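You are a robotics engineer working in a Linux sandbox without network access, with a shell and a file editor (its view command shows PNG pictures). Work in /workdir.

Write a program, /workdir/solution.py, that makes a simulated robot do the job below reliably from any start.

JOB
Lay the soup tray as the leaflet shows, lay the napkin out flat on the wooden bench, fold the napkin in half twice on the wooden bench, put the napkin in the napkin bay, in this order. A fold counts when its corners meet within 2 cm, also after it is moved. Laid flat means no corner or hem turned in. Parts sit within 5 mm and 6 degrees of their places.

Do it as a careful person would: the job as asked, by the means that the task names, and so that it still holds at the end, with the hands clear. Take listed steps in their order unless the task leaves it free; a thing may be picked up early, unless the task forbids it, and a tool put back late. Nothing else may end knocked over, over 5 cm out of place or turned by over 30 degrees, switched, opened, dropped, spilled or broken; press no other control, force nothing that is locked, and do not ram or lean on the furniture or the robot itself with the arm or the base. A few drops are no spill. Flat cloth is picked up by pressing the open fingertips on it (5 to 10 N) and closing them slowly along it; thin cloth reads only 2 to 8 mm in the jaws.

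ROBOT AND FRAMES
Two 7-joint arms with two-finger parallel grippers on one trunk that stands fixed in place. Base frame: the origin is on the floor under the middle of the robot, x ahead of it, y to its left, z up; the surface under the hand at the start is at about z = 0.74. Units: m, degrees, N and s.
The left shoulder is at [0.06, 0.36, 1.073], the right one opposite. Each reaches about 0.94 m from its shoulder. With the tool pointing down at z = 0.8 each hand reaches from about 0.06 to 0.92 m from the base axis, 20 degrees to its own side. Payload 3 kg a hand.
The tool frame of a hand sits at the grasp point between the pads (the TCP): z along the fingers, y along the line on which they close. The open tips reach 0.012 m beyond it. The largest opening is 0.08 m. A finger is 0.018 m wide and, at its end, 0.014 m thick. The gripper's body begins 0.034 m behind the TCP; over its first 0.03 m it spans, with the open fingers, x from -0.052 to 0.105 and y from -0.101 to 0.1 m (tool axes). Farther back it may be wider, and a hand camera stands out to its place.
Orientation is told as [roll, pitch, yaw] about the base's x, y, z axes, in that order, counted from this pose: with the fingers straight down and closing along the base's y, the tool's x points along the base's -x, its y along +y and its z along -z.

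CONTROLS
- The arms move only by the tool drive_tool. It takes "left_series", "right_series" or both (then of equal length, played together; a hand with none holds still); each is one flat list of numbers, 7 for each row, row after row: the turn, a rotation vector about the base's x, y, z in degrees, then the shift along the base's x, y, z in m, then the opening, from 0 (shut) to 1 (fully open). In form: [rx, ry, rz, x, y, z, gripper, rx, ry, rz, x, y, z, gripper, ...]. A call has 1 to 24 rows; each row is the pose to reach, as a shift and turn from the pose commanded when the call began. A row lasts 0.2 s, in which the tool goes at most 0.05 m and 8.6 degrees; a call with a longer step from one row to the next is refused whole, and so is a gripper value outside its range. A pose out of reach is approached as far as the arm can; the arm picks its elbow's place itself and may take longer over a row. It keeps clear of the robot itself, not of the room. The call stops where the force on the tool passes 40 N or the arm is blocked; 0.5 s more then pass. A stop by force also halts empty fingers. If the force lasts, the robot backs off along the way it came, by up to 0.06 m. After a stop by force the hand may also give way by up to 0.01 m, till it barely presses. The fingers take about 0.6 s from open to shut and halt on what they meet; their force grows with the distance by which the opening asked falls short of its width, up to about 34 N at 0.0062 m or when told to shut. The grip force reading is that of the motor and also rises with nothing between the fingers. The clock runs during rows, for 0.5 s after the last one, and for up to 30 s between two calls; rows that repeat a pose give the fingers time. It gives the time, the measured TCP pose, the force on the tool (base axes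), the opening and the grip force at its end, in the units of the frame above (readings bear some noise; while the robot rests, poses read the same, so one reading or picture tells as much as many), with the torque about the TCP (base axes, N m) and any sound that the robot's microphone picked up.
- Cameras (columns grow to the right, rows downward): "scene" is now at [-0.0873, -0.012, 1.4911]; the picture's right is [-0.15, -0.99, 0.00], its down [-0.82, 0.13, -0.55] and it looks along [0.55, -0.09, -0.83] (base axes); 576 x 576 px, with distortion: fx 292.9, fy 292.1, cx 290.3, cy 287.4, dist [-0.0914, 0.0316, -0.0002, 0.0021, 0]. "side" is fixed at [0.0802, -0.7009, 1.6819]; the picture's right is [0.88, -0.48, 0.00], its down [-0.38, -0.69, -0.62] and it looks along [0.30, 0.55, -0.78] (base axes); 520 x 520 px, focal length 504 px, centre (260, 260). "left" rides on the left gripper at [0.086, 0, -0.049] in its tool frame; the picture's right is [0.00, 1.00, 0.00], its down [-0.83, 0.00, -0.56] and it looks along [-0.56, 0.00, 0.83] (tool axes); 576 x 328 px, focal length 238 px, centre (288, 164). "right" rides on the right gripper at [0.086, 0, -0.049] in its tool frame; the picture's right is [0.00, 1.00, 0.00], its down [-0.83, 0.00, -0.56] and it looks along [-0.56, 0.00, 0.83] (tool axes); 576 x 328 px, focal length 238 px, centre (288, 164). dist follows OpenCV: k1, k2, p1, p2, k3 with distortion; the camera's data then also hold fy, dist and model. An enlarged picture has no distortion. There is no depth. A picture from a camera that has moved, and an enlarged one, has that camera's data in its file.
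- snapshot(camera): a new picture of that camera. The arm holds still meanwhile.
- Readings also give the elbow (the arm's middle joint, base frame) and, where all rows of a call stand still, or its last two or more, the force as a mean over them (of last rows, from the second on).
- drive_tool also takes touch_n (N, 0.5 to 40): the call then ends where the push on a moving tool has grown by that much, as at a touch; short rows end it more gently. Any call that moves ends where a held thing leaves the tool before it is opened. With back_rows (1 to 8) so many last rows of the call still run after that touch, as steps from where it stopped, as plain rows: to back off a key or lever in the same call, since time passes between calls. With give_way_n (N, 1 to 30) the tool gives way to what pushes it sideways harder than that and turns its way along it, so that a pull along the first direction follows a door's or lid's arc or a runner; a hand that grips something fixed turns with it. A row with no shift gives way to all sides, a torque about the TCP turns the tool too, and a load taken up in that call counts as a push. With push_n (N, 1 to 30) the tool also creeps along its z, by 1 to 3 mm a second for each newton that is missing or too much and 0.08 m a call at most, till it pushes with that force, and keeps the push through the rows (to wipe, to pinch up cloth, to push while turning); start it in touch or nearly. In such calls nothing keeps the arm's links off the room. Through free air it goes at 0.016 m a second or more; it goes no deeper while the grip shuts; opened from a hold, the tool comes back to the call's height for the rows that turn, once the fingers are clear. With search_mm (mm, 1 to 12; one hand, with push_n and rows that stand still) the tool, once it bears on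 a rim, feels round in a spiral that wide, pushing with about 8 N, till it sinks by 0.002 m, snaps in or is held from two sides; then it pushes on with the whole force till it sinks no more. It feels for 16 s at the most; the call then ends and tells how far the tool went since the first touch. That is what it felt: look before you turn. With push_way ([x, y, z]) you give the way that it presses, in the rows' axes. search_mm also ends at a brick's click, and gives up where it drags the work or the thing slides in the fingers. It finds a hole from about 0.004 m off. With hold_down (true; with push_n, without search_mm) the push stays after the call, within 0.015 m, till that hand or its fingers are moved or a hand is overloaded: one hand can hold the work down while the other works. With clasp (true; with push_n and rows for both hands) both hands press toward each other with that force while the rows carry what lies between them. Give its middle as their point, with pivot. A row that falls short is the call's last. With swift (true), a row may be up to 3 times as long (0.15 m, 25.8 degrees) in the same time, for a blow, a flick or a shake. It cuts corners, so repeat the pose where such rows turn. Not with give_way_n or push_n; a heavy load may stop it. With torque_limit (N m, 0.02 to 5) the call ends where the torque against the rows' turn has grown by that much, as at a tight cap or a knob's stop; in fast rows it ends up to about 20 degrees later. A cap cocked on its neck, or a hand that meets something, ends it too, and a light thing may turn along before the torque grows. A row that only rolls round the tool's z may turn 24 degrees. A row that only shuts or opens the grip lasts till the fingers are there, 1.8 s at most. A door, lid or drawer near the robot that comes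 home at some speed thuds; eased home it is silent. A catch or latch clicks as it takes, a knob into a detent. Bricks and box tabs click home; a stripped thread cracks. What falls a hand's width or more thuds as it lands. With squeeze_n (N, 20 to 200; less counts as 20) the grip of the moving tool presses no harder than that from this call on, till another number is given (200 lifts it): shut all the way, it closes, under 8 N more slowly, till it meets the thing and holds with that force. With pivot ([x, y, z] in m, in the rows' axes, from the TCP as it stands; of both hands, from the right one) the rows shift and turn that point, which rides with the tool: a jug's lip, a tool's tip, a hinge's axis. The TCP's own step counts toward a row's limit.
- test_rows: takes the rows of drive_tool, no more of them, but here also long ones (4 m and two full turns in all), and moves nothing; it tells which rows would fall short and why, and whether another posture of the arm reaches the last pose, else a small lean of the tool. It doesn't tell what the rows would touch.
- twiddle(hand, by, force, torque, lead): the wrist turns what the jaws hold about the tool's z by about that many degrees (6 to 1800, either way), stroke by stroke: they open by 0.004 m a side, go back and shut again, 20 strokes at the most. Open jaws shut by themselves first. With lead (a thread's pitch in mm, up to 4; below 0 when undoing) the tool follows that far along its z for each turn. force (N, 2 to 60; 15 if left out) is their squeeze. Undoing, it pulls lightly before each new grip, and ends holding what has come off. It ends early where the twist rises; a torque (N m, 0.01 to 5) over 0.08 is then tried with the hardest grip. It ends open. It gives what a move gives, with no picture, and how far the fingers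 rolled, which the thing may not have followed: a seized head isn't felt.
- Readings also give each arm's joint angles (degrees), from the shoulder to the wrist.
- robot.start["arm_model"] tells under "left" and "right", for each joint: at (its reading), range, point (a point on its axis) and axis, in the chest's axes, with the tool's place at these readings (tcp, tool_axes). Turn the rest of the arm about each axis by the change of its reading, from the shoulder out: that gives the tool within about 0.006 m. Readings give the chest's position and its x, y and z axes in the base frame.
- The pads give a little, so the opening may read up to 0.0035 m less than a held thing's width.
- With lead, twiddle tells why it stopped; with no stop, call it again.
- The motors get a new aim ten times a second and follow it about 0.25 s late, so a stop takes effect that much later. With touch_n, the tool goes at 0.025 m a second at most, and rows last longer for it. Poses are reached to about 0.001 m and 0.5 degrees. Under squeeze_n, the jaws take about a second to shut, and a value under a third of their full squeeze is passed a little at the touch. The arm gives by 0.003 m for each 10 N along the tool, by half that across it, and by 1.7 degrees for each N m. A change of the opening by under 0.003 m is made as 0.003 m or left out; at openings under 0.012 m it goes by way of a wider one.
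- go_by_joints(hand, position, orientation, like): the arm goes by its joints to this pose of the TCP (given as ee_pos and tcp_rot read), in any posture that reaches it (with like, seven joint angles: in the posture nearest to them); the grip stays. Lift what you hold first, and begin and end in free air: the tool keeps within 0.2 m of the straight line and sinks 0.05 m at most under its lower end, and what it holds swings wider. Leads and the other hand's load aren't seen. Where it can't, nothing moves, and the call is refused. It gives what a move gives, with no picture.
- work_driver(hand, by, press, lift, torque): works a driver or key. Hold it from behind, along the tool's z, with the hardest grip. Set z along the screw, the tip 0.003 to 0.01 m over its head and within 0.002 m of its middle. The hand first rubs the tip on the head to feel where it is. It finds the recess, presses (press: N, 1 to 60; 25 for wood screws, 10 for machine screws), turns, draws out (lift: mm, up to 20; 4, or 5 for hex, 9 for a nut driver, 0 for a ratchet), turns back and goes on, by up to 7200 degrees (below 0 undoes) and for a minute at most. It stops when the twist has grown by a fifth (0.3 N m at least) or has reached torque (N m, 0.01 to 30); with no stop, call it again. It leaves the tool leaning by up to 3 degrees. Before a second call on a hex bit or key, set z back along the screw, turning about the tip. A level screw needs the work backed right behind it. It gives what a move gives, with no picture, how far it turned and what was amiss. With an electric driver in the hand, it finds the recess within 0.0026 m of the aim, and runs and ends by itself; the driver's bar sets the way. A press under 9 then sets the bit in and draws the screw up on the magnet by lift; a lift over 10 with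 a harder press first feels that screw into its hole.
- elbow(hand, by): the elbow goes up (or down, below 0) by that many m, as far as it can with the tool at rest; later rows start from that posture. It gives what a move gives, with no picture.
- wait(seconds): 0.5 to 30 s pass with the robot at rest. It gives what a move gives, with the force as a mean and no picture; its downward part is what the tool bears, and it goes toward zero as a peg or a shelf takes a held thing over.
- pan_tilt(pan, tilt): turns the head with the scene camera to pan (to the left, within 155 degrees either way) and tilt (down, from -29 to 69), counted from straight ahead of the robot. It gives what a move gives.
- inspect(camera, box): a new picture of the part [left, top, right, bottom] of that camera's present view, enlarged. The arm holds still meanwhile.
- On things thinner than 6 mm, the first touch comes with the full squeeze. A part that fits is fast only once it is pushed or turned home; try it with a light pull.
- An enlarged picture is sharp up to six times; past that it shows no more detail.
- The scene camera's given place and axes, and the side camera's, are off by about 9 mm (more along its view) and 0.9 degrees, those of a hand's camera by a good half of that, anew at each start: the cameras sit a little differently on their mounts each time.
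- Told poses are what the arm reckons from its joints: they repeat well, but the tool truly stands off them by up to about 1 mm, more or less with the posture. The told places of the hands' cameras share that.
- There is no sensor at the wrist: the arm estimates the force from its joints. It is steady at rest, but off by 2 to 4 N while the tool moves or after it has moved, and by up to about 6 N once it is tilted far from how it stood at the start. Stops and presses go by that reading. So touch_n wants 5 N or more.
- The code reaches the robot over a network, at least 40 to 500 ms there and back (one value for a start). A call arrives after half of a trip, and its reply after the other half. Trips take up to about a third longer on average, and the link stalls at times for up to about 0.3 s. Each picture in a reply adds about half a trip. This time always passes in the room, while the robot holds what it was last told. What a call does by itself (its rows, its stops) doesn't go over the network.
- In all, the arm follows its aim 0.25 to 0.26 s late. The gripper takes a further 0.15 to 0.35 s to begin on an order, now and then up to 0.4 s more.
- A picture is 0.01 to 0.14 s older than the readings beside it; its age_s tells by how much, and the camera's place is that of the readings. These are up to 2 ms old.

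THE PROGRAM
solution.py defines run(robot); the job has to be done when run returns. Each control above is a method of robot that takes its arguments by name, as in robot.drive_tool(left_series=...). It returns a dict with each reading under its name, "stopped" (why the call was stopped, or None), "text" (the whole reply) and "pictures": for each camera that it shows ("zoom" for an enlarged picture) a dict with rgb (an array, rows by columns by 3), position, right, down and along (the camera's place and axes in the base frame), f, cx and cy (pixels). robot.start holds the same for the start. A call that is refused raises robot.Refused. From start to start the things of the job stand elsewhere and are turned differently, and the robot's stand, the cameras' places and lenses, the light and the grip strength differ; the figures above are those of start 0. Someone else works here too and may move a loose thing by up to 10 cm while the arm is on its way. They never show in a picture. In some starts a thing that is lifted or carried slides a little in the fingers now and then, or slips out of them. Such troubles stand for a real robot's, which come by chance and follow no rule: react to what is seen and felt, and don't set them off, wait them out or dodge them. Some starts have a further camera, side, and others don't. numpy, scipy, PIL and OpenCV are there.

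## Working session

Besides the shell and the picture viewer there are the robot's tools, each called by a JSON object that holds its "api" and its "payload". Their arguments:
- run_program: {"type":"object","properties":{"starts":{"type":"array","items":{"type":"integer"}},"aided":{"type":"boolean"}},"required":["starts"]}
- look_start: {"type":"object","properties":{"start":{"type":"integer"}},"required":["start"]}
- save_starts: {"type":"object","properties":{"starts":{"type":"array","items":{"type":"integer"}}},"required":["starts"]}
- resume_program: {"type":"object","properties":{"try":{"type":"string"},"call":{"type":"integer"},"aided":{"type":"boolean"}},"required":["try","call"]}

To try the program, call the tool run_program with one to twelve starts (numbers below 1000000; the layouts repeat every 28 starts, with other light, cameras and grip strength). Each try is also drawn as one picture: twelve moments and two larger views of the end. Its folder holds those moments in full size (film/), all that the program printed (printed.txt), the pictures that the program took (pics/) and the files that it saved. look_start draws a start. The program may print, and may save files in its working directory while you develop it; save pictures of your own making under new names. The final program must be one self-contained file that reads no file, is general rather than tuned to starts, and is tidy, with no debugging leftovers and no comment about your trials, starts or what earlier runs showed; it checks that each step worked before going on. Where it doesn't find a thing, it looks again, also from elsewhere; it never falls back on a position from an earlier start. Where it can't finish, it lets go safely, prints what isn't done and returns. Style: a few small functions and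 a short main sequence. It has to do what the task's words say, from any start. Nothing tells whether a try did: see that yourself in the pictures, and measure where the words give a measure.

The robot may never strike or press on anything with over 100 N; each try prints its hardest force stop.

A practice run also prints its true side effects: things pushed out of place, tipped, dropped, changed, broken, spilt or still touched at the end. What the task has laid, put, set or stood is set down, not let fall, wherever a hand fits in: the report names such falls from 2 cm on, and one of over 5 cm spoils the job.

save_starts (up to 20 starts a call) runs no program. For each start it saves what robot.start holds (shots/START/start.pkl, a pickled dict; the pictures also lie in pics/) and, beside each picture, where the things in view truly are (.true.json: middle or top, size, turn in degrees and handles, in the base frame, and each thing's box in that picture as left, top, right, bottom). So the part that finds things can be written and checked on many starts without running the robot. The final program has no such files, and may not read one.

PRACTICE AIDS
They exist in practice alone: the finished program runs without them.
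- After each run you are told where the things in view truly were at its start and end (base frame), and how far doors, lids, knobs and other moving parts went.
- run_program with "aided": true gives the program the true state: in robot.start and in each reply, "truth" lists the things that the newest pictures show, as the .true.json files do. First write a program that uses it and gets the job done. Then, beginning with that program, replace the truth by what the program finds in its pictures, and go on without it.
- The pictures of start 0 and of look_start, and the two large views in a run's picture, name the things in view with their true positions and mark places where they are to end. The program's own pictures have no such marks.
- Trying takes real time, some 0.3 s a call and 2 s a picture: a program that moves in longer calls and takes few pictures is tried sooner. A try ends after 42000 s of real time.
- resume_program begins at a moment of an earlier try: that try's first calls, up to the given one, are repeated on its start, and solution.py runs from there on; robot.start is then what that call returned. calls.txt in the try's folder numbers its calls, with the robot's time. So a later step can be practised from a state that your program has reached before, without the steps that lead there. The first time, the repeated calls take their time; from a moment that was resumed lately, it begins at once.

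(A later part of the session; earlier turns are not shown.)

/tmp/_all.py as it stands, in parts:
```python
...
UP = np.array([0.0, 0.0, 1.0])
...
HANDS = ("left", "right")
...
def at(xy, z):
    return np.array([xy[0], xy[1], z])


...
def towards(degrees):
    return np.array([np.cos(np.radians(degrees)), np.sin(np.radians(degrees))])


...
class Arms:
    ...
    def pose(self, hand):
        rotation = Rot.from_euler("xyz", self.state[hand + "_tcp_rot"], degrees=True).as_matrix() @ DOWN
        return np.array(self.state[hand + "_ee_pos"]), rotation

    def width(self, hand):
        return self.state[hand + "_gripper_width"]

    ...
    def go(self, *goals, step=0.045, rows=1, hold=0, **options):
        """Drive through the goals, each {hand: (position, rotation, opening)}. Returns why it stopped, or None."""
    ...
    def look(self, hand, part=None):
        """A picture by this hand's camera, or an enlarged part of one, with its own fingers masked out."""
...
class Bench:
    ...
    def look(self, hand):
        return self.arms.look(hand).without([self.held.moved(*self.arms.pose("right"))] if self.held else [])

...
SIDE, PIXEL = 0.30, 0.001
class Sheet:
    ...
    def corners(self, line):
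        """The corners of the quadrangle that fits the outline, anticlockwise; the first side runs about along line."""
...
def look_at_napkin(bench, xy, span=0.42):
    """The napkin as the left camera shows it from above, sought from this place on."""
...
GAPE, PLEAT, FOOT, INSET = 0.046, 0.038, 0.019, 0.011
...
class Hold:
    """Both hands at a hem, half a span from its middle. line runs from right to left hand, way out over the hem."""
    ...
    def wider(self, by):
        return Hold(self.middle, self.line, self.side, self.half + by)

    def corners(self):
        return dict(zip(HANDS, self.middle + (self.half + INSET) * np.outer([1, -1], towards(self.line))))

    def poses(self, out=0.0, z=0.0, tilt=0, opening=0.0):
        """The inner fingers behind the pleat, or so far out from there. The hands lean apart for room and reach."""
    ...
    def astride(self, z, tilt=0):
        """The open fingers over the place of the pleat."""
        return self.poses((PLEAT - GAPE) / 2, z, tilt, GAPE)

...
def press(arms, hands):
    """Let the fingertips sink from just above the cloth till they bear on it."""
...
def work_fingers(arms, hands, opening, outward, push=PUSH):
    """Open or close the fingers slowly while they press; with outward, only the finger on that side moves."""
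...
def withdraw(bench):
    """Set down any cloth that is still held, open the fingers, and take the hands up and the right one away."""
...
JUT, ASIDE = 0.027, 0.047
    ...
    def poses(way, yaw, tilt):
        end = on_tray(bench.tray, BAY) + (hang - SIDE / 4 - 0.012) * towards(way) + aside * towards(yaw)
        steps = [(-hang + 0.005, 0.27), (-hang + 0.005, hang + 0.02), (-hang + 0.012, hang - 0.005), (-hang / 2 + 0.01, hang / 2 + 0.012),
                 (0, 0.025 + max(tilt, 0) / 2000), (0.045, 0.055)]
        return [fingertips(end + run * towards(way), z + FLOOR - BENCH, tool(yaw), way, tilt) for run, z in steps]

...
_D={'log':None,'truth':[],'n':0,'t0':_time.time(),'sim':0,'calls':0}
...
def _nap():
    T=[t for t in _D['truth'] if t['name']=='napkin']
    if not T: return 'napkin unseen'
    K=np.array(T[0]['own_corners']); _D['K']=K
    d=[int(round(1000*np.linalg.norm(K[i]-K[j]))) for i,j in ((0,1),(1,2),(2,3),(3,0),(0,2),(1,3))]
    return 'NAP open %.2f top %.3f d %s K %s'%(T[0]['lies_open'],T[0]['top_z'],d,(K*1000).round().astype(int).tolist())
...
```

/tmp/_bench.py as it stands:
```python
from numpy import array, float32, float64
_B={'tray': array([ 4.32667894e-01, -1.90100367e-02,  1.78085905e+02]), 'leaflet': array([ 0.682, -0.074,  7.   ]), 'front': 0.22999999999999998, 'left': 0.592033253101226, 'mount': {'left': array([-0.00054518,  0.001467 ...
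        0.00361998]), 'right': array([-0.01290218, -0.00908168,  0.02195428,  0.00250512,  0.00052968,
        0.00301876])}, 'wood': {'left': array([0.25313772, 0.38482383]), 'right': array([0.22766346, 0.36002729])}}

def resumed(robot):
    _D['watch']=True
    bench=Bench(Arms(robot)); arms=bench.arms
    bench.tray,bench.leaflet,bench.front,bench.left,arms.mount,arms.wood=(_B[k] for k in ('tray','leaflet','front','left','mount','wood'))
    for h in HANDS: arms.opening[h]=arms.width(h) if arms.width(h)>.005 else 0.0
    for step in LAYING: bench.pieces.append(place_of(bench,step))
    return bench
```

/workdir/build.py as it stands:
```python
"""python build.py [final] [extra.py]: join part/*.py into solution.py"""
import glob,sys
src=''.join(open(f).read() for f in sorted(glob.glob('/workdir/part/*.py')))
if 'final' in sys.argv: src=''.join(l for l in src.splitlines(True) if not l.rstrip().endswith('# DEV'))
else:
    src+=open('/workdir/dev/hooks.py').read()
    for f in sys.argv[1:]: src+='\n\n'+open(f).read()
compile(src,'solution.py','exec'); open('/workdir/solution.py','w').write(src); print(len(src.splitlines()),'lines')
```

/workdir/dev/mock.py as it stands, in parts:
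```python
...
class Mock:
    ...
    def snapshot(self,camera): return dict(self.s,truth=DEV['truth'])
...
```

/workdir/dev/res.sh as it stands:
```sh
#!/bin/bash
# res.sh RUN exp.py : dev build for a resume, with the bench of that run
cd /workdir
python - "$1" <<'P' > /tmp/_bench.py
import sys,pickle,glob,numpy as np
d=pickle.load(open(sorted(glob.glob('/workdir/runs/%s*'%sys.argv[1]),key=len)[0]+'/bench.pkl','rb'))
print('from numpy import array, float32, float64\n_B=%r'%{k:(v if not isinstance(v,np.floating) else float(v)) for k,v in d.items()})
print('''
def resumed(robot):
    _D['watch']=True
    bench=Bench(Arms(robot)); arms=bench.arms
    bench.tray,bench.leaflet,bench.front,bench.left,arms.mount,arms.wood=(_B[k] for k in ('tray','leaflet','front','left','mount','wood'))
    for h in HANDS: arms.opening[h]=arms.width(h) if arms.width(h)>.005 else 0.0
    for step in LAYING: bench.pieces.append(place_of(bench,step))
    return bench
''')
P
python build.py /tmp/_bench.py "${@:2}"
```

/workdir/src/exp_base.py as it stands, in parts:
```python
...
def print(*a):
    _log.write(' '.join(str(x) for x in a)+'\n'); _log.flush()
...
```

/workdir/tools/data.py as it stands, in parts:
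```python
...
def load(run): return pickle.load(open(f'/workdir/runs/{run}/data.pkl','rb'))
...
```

View /workdir/view/a.png

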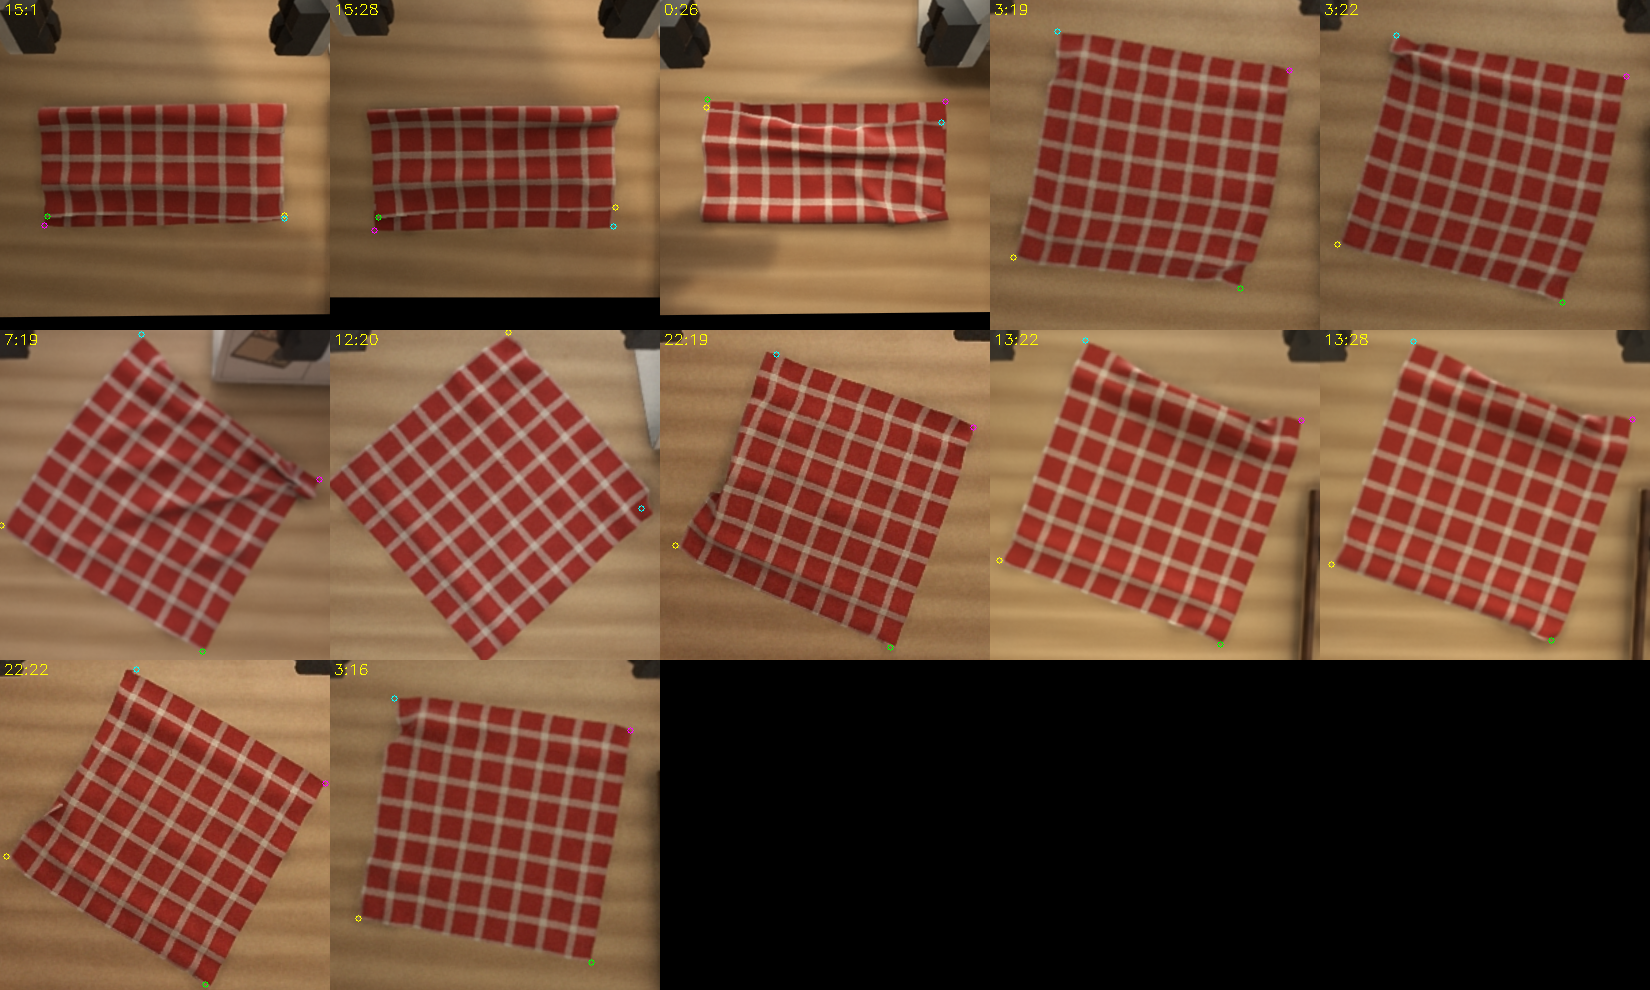

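```bash
cd /workdir
cat > dev/exp/e76.py <<'E'
def rep(arms,end,tag):
    w=at(towards(end.way),0); s=''
    for h in HANDS:
        p,R=arms.pose(h); y=R[:,1]*np.sign(R[:,1]@w); f=np.array(arms.state[h+'_contact_force']); tq=np.array(arms.state[h+'_ft_torque'])
        s+=' | %s z%.1f t%+.1f F%4.1f Fo%+4.1f w%.0f'%(h[0],(p[2]+0.012*R[2,2]-.74)*1000,-np.degrees(np.arcsin(y[2])),f[2],f@w,1000*arms.width(h))
    r=arms.robot.snapshot(camera='scene'); _D['truth']=r.get('truth') or []; n=_nap(); K=_D['K']
    gaps=sorted(int(1000*np.linalg.norm(K[i]-K[j])) for i in range(4) for j in range(i))[:2]
    print(tag.ljust(8),'STOP' if arms.state['stopped'] else '',s,'K',((K[:,:2]-end.middle)@w[:2]*1000).round().astype(int),'gaps',gaps,n[13:23])
def near(arms,end):
    K=_D['K'][:,:2]
    return {h:np.sort((K[np.argsort(np.linalg.norm(K-c,axis=1))[:2]]-end.middle)@towards(end.way)) for h,c in end.corners().items()}
def run(robot):
    bench=resumed(robot); arms=bench.arms; out=towards(END.way); end=END
    arms.go(*(end.poses(s[0]+AIM,*s[1:]) for s in [(-0.008,0.032,-20),(0,0.022,-20),(0,0.011,-20),(0,0.007,TILT)]),step=0.02,hold=1)
    arms.go({h:() for h in HANDS},rows=6,push_n=6); rep(arms,end,'down')
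    work_fingers(arms,HANDS,0.045,-out,6); rep(arms,end,'stepped')
    arms.go({h:(arms.pose(h)[0]+0.03*UP,) for h in HANDS},hold=1); rep(arms,end,'lifted')
    arms.go(end.wider(-0.025).astride(0.07),hold=1); [bench.look(h) for h in HANDS]
    n=near(arms,end); D=0.046
    def at_edge(z): return {h:(*end.wider(-0.008).poses(n[h][1]+0.003+PLEAT+FOOT-D,z,2,D)[h],D) for h in HANDS}
    arms.go(at_edge(0.03),at_edge(0.01),hold=1); press(arms,HANDS); rep(arms,end,'stop')
    for o in (0.038,0.030,0.022):
        work_fingers(arms,HANDS,o,-out,7); rep(arms,end,'o%.3f'%o)
    arms.go({h:(arms.pose(h)[0]+0.03*UP,) for h in HANDS},hold=1); rep(arms,end,'lifted')
    arms.go(end.wider(-0.025).astride(0.07),hold=1); [bench.look(h) for h in HANDS]
    withdraw(bench); look_at_napkin(bench,end.middle-SIDE/4*out,0.33)
END=Hold(np.array([0.429,0.3466]),89.18,1,0.1419)
AIM,TILT=0.012,1.2
E
bash dev/res.sh 073_start15 dev/exp/e76.py
```

```text
2001 lines
```

{"api": "resume_program", "payload": {"try": "073_start15", "call": 192, "aided": true}}

```text
start 15: the program crashed; ended at 395 s after 13 calls; force stops 1, the hardest at 56 N; side effects: napkin is still touched; picture: runs/076_start15/film.png
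truly, at the start (base frame, m): soup tray middle [0.434, -0.018, 0.751], turned 180.0 degrees; straw bowl stand middle [0.313, -0.355, 0.762], turned 7.0 degrees; clay soup bowl middle [0.335, -0.506, 0.781], turned -90.0 degrees; soup bowl lid middle [0.446, -0.463, 0.771], turned -90.0 degrees; sauce dish middle [0.584, -0.436, 0.767], turned 104.0 degrees; sauce dish middle [0.578, -0.515, 0.767], turned -90.0 degrees; sauce dish middle [0.473, -0.583, 0.762], turned -125.0 degrees; cork coaster middle [0.454, -0.337, 0.757], turned 110.0 degrees; red clay tumbler middle [0.675, -0.489, 0.776], turned 44.0 degrees; salt shaker middle [0.582, -0.275, 0.756], turned 3.0 degrees; napkin middle [0.821, 0.38, 0.758], its own corners [[0.789, 0.348, 0.74], [0.735, 0.403, 0.741], [0.85, 0.467, 0.741], [0.892, 0.295, 0.741]], 27% lying open; wooden bench top [0.63, -0.1, 0.74], turned -90.0 degrees; napkin bay top [0.496, 0.028, 0.746], turned 180.0 degrees; tray leaflet middle [0.777, -0.057, 0.873], turned -81.0 degrees; table ware board middle [0.444, -0.445, 0.745], turned -90.0 degrees
truly, at the end (base frame, m): soup tray middle [0.434, -0.018, 0.751], turned 180.0 degrees; straw bowl stand middle [0.313, -0.355, 0.762], turned 7.0 degrees; clay soup bowl middle [0.335, -0.506, 0.781], turned -90.0 degrees; soup bowl lid middle [0.446, -0.463, 0.771], turned -90.0 degrees; sauce dish middle [0.584, -0.436, 0.767], turned 104.0 degrees; sauce dish middle [0.578, -0.515, 0.767], turned -90.0 degrees; sauce dish middle [0.473, -0.583, 0.762], turned -125.0 degrees; cork coaster middle [0.454, -0.337, 0.757], turned 110.0 degrees; red clay tumbler middle [0.675, -0.489, 0.776], turned 44.0 degrees; salt shaker middle [0.582, -0.275, 0.756], turned 3.0 degrees; napkin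 middle [0.51, 0.345, 0.743], its own corners [[0.456, 0.19, 0.747], [0.438, 0.191, 0.741], [0.43, 0.496, 0.74], [0.442, 0.49, 0.745]], 52% lying open; wooden bench top [0.63, -0.1, 0.74], turned -90.0 degrees; napkin bay top [0.496, 0.028, 0.746], turned 180.0 degrees; tray leaflet middle [0.777, -0.057, 0.873], turned -81.0 degrees
down       | l z2.4 t+0.9 F 4.8 Fo-0.0 w2 | r z4.7 t+1.1 F 5.5 Fo-0.4 w2 K [-32 -10   1 -15] gaps [16, 22]  top 0.761
stepped    | l z2.4 t+0.9 F 5.5 Fo+2.4 w45 | r z2.4 t+0.5 F 6.6 Fo+3.2 w45 K [-34 -10   0 -15] gaps [15, 24]  top 0.765
lifted     | l z30.7 t+1.1 F-1.4 Fo+0.0 w45 | r z29.5 t+0.9 F-0.1 Fo-1.2 w45 K [-34 -11   0 -15] gaps [16, 23]  top 0.763
Traceback (most recent call last):
  File "solution.py", line 1994, in run
    arms.go(at_edge(0.03),at_edge(0.01),hold=1); press(arms,HANDS); rep(arms,end,'stop')
                                                 ~~~~~^^^^^^^^^^^^
  File "solution.py", line 1375, in press
    require(not arms.go({hand: () for hand in hands}, rows=rows, push_n=push), "the fingers met something hard")
    ~~~~~~~^^^^^^^^^^^^^^^^^^^^^^^^^^^^^^^^^^^^^^^^^^^^^^^^^^^^^^^^^^^^^^^^^^^^^^^^^^^^^^^^^^^^^^^^^^^^^^^^^^^^^
  File "solution.py", line 23, in require
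    raise Unfinished(trouble)
<run_path>.Unfinished: the fingers met something hard
```

```bash
cd /workdir && wc -l part/* && cat build.py && cat dev/res.sh && ls runs | tail -20
```

```text
   68 part/10_basics.py
   98 part/20_views.py
  164 part/25_arms.py
  126 part/30_tray.py
   93 part/40_ware.py
  150 part/45_find.py
  232 part/50_bench.py
  215 part/60_laying.py
  101 part/70_napkin.py
  233 part/80_holding.py
  175 part/82_spreading.py
  192 part/85_folding.py
   15 part/90_main.py
 1862 total
"""python build.py [final] [extra.py]: join part/*.py into solution.py"""
import glob,sys
src=''.join(open(f).read() for f in sorted(glob.glob('/workdir/part/*.py')))
if 'final' in sys.argv: src=''.join(l for l in src.splitlines(True) if not l.rstrip().endswith('# DEV'))
else:
    src+=open('/workdir/dev/hooks.py').read()
    for f in sys.argv[1:]: src+='\n\n'+open(f).read()
compile(src,'solution.py','exec'); open('/workdir/solution.py','w').write(src); print(len(src.splitlines()),'lines')
#!/bin/bash
# res.sh RUN exp.py : dev build for a resume, with the bench of that run
cd /workdir
python - "$1" <<'P' > /tmp/_bench.py
import sys,pickle,glob,numpy as np
d=pickle.load(open(sorted(glob.glob('/workdir/runs/%s*'%sys.argv[1]),key=len)[0]+'/bench.pkl','rb'))
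print('from numpy import array, float32, float64\n_B=%r'%{k:(v if not isinstance(v,np.floating) else float(v)) for k,v in d.items()})
print('''
def resumed(robot):
    _D['watch']=True
    bench=Bench(Arms(robot)); arms=bench.arms
    bench.tray,bench.leaflet,bench.front,bench.left,arms.mount,arms.wood=(_B[k] for k in ('tray','leaflet','front','left','mount','wood'))
    for h in HANDS: arms.opening[h]=arms.width(h) if arms.width(h)>.005 else 0.0
    for step in LAYING: bench.pieces.append(place_of(bench,step))
    return bench
''')
P
python build.py /tmp/_bench.py "${@:2}"
072_start2
072_start4
072_start6
072_start8
072_start9
073_start0
073_start1
073_start11
073_start12
073_start13
073_start15
073_start20
073_start21
073_start22
073_start3
073_start5
073_start7
074_start15
075_start15
076_start15
```

```bash
cd /workdir && cat part/80_holding.py
```

```text
# ---------------------------------------------------------------- handling the napkin

# The fingers, opened by GAPE, gather a pleat that is PLEAT wide, FOOT from the hem and INSET from the corner.
GAPE, PLEAT, FOOT, INSET = 0.046, 0.038, 0.019, 0.011
PUSH, FIRM_PUSH = 9, 16
DROP = SIDE - PLEAT - FOOT
HANG = DROP + 0.035
STANDBY = (np.array([0.38, -0.18, 1.03]), tool(60))
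KNOB = dict(two=1, aim=0.004)  # DEV


def fingertips(xy, z, rotation, way=0, tilt=0):
    """The pose with the fingertips z above this place of the bench and the hand leant by tilt towards way."""
    rotation = turn(at(towards(way + 90), 0), tilt) @ rotation
    return at(xy, BENCH + z) - 0.012 * rotation[:, 2], rotation


class Hold:
    """Both hands at a hem, half a span from its middle. line runs from right to left hand, way out over the hem."""

    def __init__(self, middle, line, side, half):
        self.middle, self.line, self.side, self.half, self.way = np.asarray(middle), line, side, half, line + 90 * side
        self.ends = dict(zip(HANDS, middle + half * np.outer([1, -1], towards(line))))

    @classmethod
    def between(cls, a, b, inset=0.0):
        """The hold on the hem from a to b that has the cloth on its left."""
        line = (heading(b - a) + 22) % 180 - 22
        return cls((a + b) / 2, line, -np.sign(towards(line) @ (b - a)), distance(a, b) / 2 - inset)

    def to(self, middle, line):
        return Hold(middle, line, self.side, self.half)

    def wider(self, by):
        return Hold(self.middle, self.line, self.side, self.half + by)

    def corners(self):
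        return dict(zip(HANDS, self.middle + (self.half + INSET) * np.outer([1, -1], towards(self.line))))

    def poses(self, out=0.0, z=0.0, tilt=0, opening=0.0):
        """The inner fingers behind the pleat, or so far out from there. The hands lean apart for room and reach."""
        poses = {}
        for hand, outward in zip(HANDS, (self.line, self.line + 180)):
            xy = self.ends[hand] + (out + opening / 2 - PLEAT - FOOT) * towards(self.way)
            lean = max(15 * ramp(self.half, 0.11, 0.06), 20 * ramp(distance(xy, SHOULDER[hand]), 0.765, 0.83),
                       22 * ramp(self.half, 0.125, 0.09) * ramp(self.line, 85, 60) * (z > 0.085))
            pose = fingertips(xy - 0.009 * min(lean / 10, 1) * towards(outward), z + 0.009 * np.sin(np.radians(lean)),
                              tool(outward + 180, -lean), self.way, tilt)
            poses[hand] = eased(hand, *pose) if z > 0.05 else pose
        return poses

    def astride(self, z, tilt=0):
        """The open fingers over the place of the pleat."""
        return self.poses((PLEAT - GAPE) / 2, z, tilt, GAPE)

    def __str__(self):  # DEV
        return _fmt((self.middle, float(self.line), int(self.side), self.half))  # DEV


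def effort(relief, poses):
    """The cost of pressing in these poses: by room, by reach, and by how cramped it is near the left shoulder."""
    cost = 0
    for hand, (position, rotation) in poses.items():
        strained, near = strain(hand, position, rotation), min(distance(position - s * rotation[:, 2], SHOULDER["left"]) for s in (0, 0.207))
        cost += relief.crowding(hand_points(GAPE) @ rotation.T + position) + 1.5 * strained ** 2 + 40 * max(strained - 0.9, 0)
        cost += 150 * max(0.445 - near, 0) if hand == "left" else 150 * max(0.34 - near, 0)
    return cost


def crossing(hold, out=0.0):
    """The cost of the right arm's coming near the left one, with the hands so far out from this hold."""
    x, y = hold.middle + (out - PLEAT - FOOT) * towards(hold.way)
    excess = [(y - 0.26 - 0.0042 * hold.line) / 0.025, (x - 0.56 - 0.006 * hold.line) / 0.03, (20 - hold.line) / 20, (hold.line - 120) / 20]
    return np.sum(np.maximum(excess, 0) ** 2)


def hold_effort(relief, hold):
    return effort(relief, hold.astride(0.008)) + crossing(hold)


def hang_effort(hold, out):
    """The cost of holding the napkin up so far out from this hold."""
    stretched = max(stretch(hand, *pose) for hand, pose in hold.poses(out, HANG).items())
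    return 40 * max(stretched - 0.75, 0) + crossing(hold, out) / 2


def is_free(bench, relief, points, margin):
    """Whether all these places are on the bare bench."""
    on_bench = (points[:, 0] > bench.front + margin) & (points[:, 1] < bench.left - margin)
    return on_bench.all() and relief.grown[(-1, *cells(points))].max() < BENCH + 0.005


def survey(bench):
    """The places where the napkin can be spread: for each, {way: (cost, hold)} for the hems that face these ways."""
    relief, squares = bench.relief(), []
    points = box((-0.155, -0.155, 0), (0.155, 0.155, 0), 0.03)
    for x, y, slope in itertools.product(np.arange(0.18, 0.4, 0.025), np.arange(0.18, 0.46, 0.025), range(0, 90, 10)):
        middle = np.array([bench.front + x, bench.left - y])
        if is_free(bench, relief, on_tray([*middle, slope], points), 0.015):
            holds = {way: Hold.between(*(middle + SIDE / 2 ** 0.5 * towards(way + a) for a in (-45, 45)), INSET)
                     for way in range(slope, 360, 90)}
            squares.append({way: (hold_effort(relief, hold), hold) for way, hold in holds.items()})
    require(squares, "there is no room on the bench for the napkin")
    return squares


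def holding(arms):
    return [hand for hand in HANDS if 0.0006 < arms.width(hand) < 0.012 and arms.opening[hand] == 0]


def hover(bench, poses, opening):
    """Bring the hands to these poses from above, one after the other and each in its natural posture."""
    arms, middle = bench.arms, np.mean([position for position, _ in poses.values()], axis=0)
    for hand, (position, rotation) in poses.items():
        above = eased(hand, at(position + 0.05 * unit(position - middle), BENCH + 0.17), rotation)
        bench.travel(hand, *above, opening)
        arms.repose(hand, *above)
    lower = {hand: (at(position, max(position[2], BENCH + 0.06)), rotation) for hand, (position, rotation) in poses.items()}
    require(not arms.go(lower, poses, hold=1), "the hands cannot get to the napkin")


def press(arms, hands):
    """Let the fingertips sink from just above the cloth till they bear on it."""
    for rows, push in ((5, 7), (3, PUSH), (3, PUSH), (3, PUSH), (3, PUSH)):
        before = [arms.pose(hand)[0][2] for hand in hands]
        require(not arms.go({hand: () for hand in hands}, rows=rows, push_n=push), "the fingers met something hard")
        if push == PUSH and all(z - arms.pose(hand)[0][2] < 0.0015 or arms.state[hand + "_contact_force"][2] > 7 for z, hand in zip(before, hands)):
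            return


def work_fingers(arms, hands, opening, outward, push=PUSH):
    """Open or close the fingers slowly while they press; with outward, only the finger on that side moves."""
    goal = {}
    for hand in hands:
        position, rotation = arms.pose(hand)
        goal[hand] = position + (opening - arms.opening[hand]) / 2 * (rotation[:2, 1] @ outward) * rotation[:, 1], None, opening
    arms.go(goal, rows=10, hold=2 * (opening > 0.012), push_n=push)


def pinch(arms, hands, outward):
    """Press the open fingertips on the cloth, close them slowly along it and grip what they have gathered."""
    press(arms, hands)
    work_fingers(arms, hands, 0.008, outward)
    arms.go({hand: (arms.pose(hand)[0] + 0.001 * UP, None, 0.0) for hand in hands}, hold=2)
    if any(arms.state[hand + "_grip_force"] < 15 for hand in hands):
        arms.go({hand: (arms.pose(hand)[0] + 0.002 * UP,) for hand in hands}, hold=3)
    note_cloth(arms, "pinched")  # DEV
    arms.misses = 0 if holding(arms) == list(hands) else arms.misses + 1
    if arms.misses and len(hands) == 2:
        press(arms, hands)
        work_fingers(arms, hands, GAPE, outward, FIRM_PUSH)
    require(not arms.misses, "the fingers missed the napkin")


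def withdraw(bench):
    """Set down any cloth that is still held, open the fingers, and take the hands up and the right one away."""
    arms, relief, held = bench.arms, bench.relief(), holding(bench.arms)
    if held:
        poses = {hand: arms.pose(hand) for hand in held}
        drop = -max(relief.rise(hand_points(GAPE) @ r.T + p)[1] for p, r in poses.values()) - 0.006
        arms.go({hand: (position - max(drop, 0) * UP,) for hand, (position, _) in poses.items()}, step=0.03)
        arms.go({hand: (None, None, 0.03) for hand in held}, rows=3)
    low = {hand: arms.pose(hand) for hand in HANDS if arms.pose(hand)[0][2] < BENCH + 0.12}
    if low:
        arms.go(*({hand: (at(position, BENCH + heights[hand]) - 0.02 * rotation[:, 2],) for hand, (position, rotation) in low.items()}
                  for heights in ({"left": 0.08, "right": 0.08}, {"left": 0.17, "right": 0.11})), rows=2)
    if arms.pose("right")[0][1] > STANDBY[0][1] + 0.02:
        bench.travel("right", *STANDBY)


def aim_at_corners(bench, hold):
    """The hold on the two corners that the hands' cameras show about at those of this one."""
    corners = [Sheet(bench.look(hand), xy, BENCH + 0.001).corner_near(xy, (hold.way, heading(xy - hold.middle)))
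               for hand, xy in hold.corners().items()]
    note_corners(hold, corners)  # DEV
    require(all(corner is not None for corner in corners), "the napkin's corners are not where they should be")
    return Hold((corners[0] + corners[1]) / 2, heading(corners[0] - corners[1]), hold.side, distance(*corners) / 2 - INSET)


def take(arms, hold):
    """Pinch up a pleat behind the hem with both hands; after a miss, with more weight on one finger or the other."""
    tilt = (0, 0.7, -0.7)[arms.misses % 3]
    require(not arms.go(hold.astride(0.012, tilt), hold=1), "the hands cannot get to the napkin")
    pinch(arms, HANDS, towards(hold.way))


def carry(arms, hold, end, out):
    """Turn the hem till the arms do not cross, lift the napkin till it hangs free, and bring it so far out from this end."""
    way = [hold.poses(z=0.04)]
    if hold.line < 55:
        pivot = hold.ends["right"] + 0.3 * (end.middle - hold.middle)
        way += [hold.to(pivot + hold.half * towards(line), line).poses(z=0.09) for line in np.linspace(hold.line, 60, 4)[1:]]
        hold = hold.to(pivot + hold.half * towards(60), 60)
    start, goal = hold.middle - 0.06 * towards(hold.way), end.middle + out * towards(end.way)
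    shares = np.linspace(0, 1, int(max(abs(end.line - hold.line) / 15, distance(start, goal) / 0.08)) + 2)
    way += [end.to(start + s * (goal - start), hold.line + s * (end.line - hold.line)).poses(z=HANG) for s in shares]
    stopped = arms.go(*way, step=0.04, hold=1) and arms.go(way[-1], step=0.04)
    note_cloth(arms, "hang")  # DEV
    if stopped or holding(arms) != list(HANDS):
        arms.go(way[-len(shares)], step=0.04)
        raise Unfinished("the napkin could not be carried")


def draw_taut(arms, end, out):
    """Move the hands apart till the hem between them is taut. Returns the hold with that span."""
    def span(poses):
        return distance(*(position for position, _ in poses))

    wide = end.wider(min(0.03, SIDE / 2 - INSET + 0.008 - end.half))
    arms.go(wide.poses(out, HANG), step=0.0015, touch_n=5)
    note("taut", end.half, (span(map(arms.pose, HANDS)) - span(end.poses(out, HANG).values())) / 2, arms.state["stopped"] is not None)  # DEV
    return wide.wider((span(map(arms.pose, HANDS)) - span(wide.poses(out, HANG).values())) / 2 - 0.001)


def set_down(arms, end):
    """Set the held hem down with its foot outwards, step back with the inner fingers, and draw the pleat flat with the outer ones."""
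    way, outward = [(-0.008, 0.032, -20), (0, 0.022, -20), (0, 0.011, -20), (0, 0.007, 5 * KNOB["two"])], towards(end.way)
    stopped = arms.go(*(end.poses(*step) for step in way), step=0.02, hold=1)
    require(not stopped and holding(arms) == list(HANDS), "the napkin could not be set down")
    press(arms, HANDS)
    note_snap(arms, "down", end)  # DEV
    if not KNOB["two"]:  # DEV
        arms.go({hand: () for hand in HANDS}, rows=4, push_n=20)  # DEV
        work_fingers(arms, HANDS, PLEAT + 0.004, outward, 20)  # DEV
        return note_snap(arms, "opened", end)  # DEV
    work_fingers(arms, HANDS, 0.036, -outward)
    note_snap(arms, "stepped", end)  # DEV
    level = {hand: (arms.pose(hand)[0] + at(0.001 * outward, -0.002), rotation) for hand, (_, rotation) in end.poses().items()}
    arms.go(level, rows=3, hold=3, push_n=FIRM_PUSH)
    work_fingers(arms, HANDS, 0.078, outward, FIRM_PUSH)
    note_snap(arms, "opened", end)  # DEV
```

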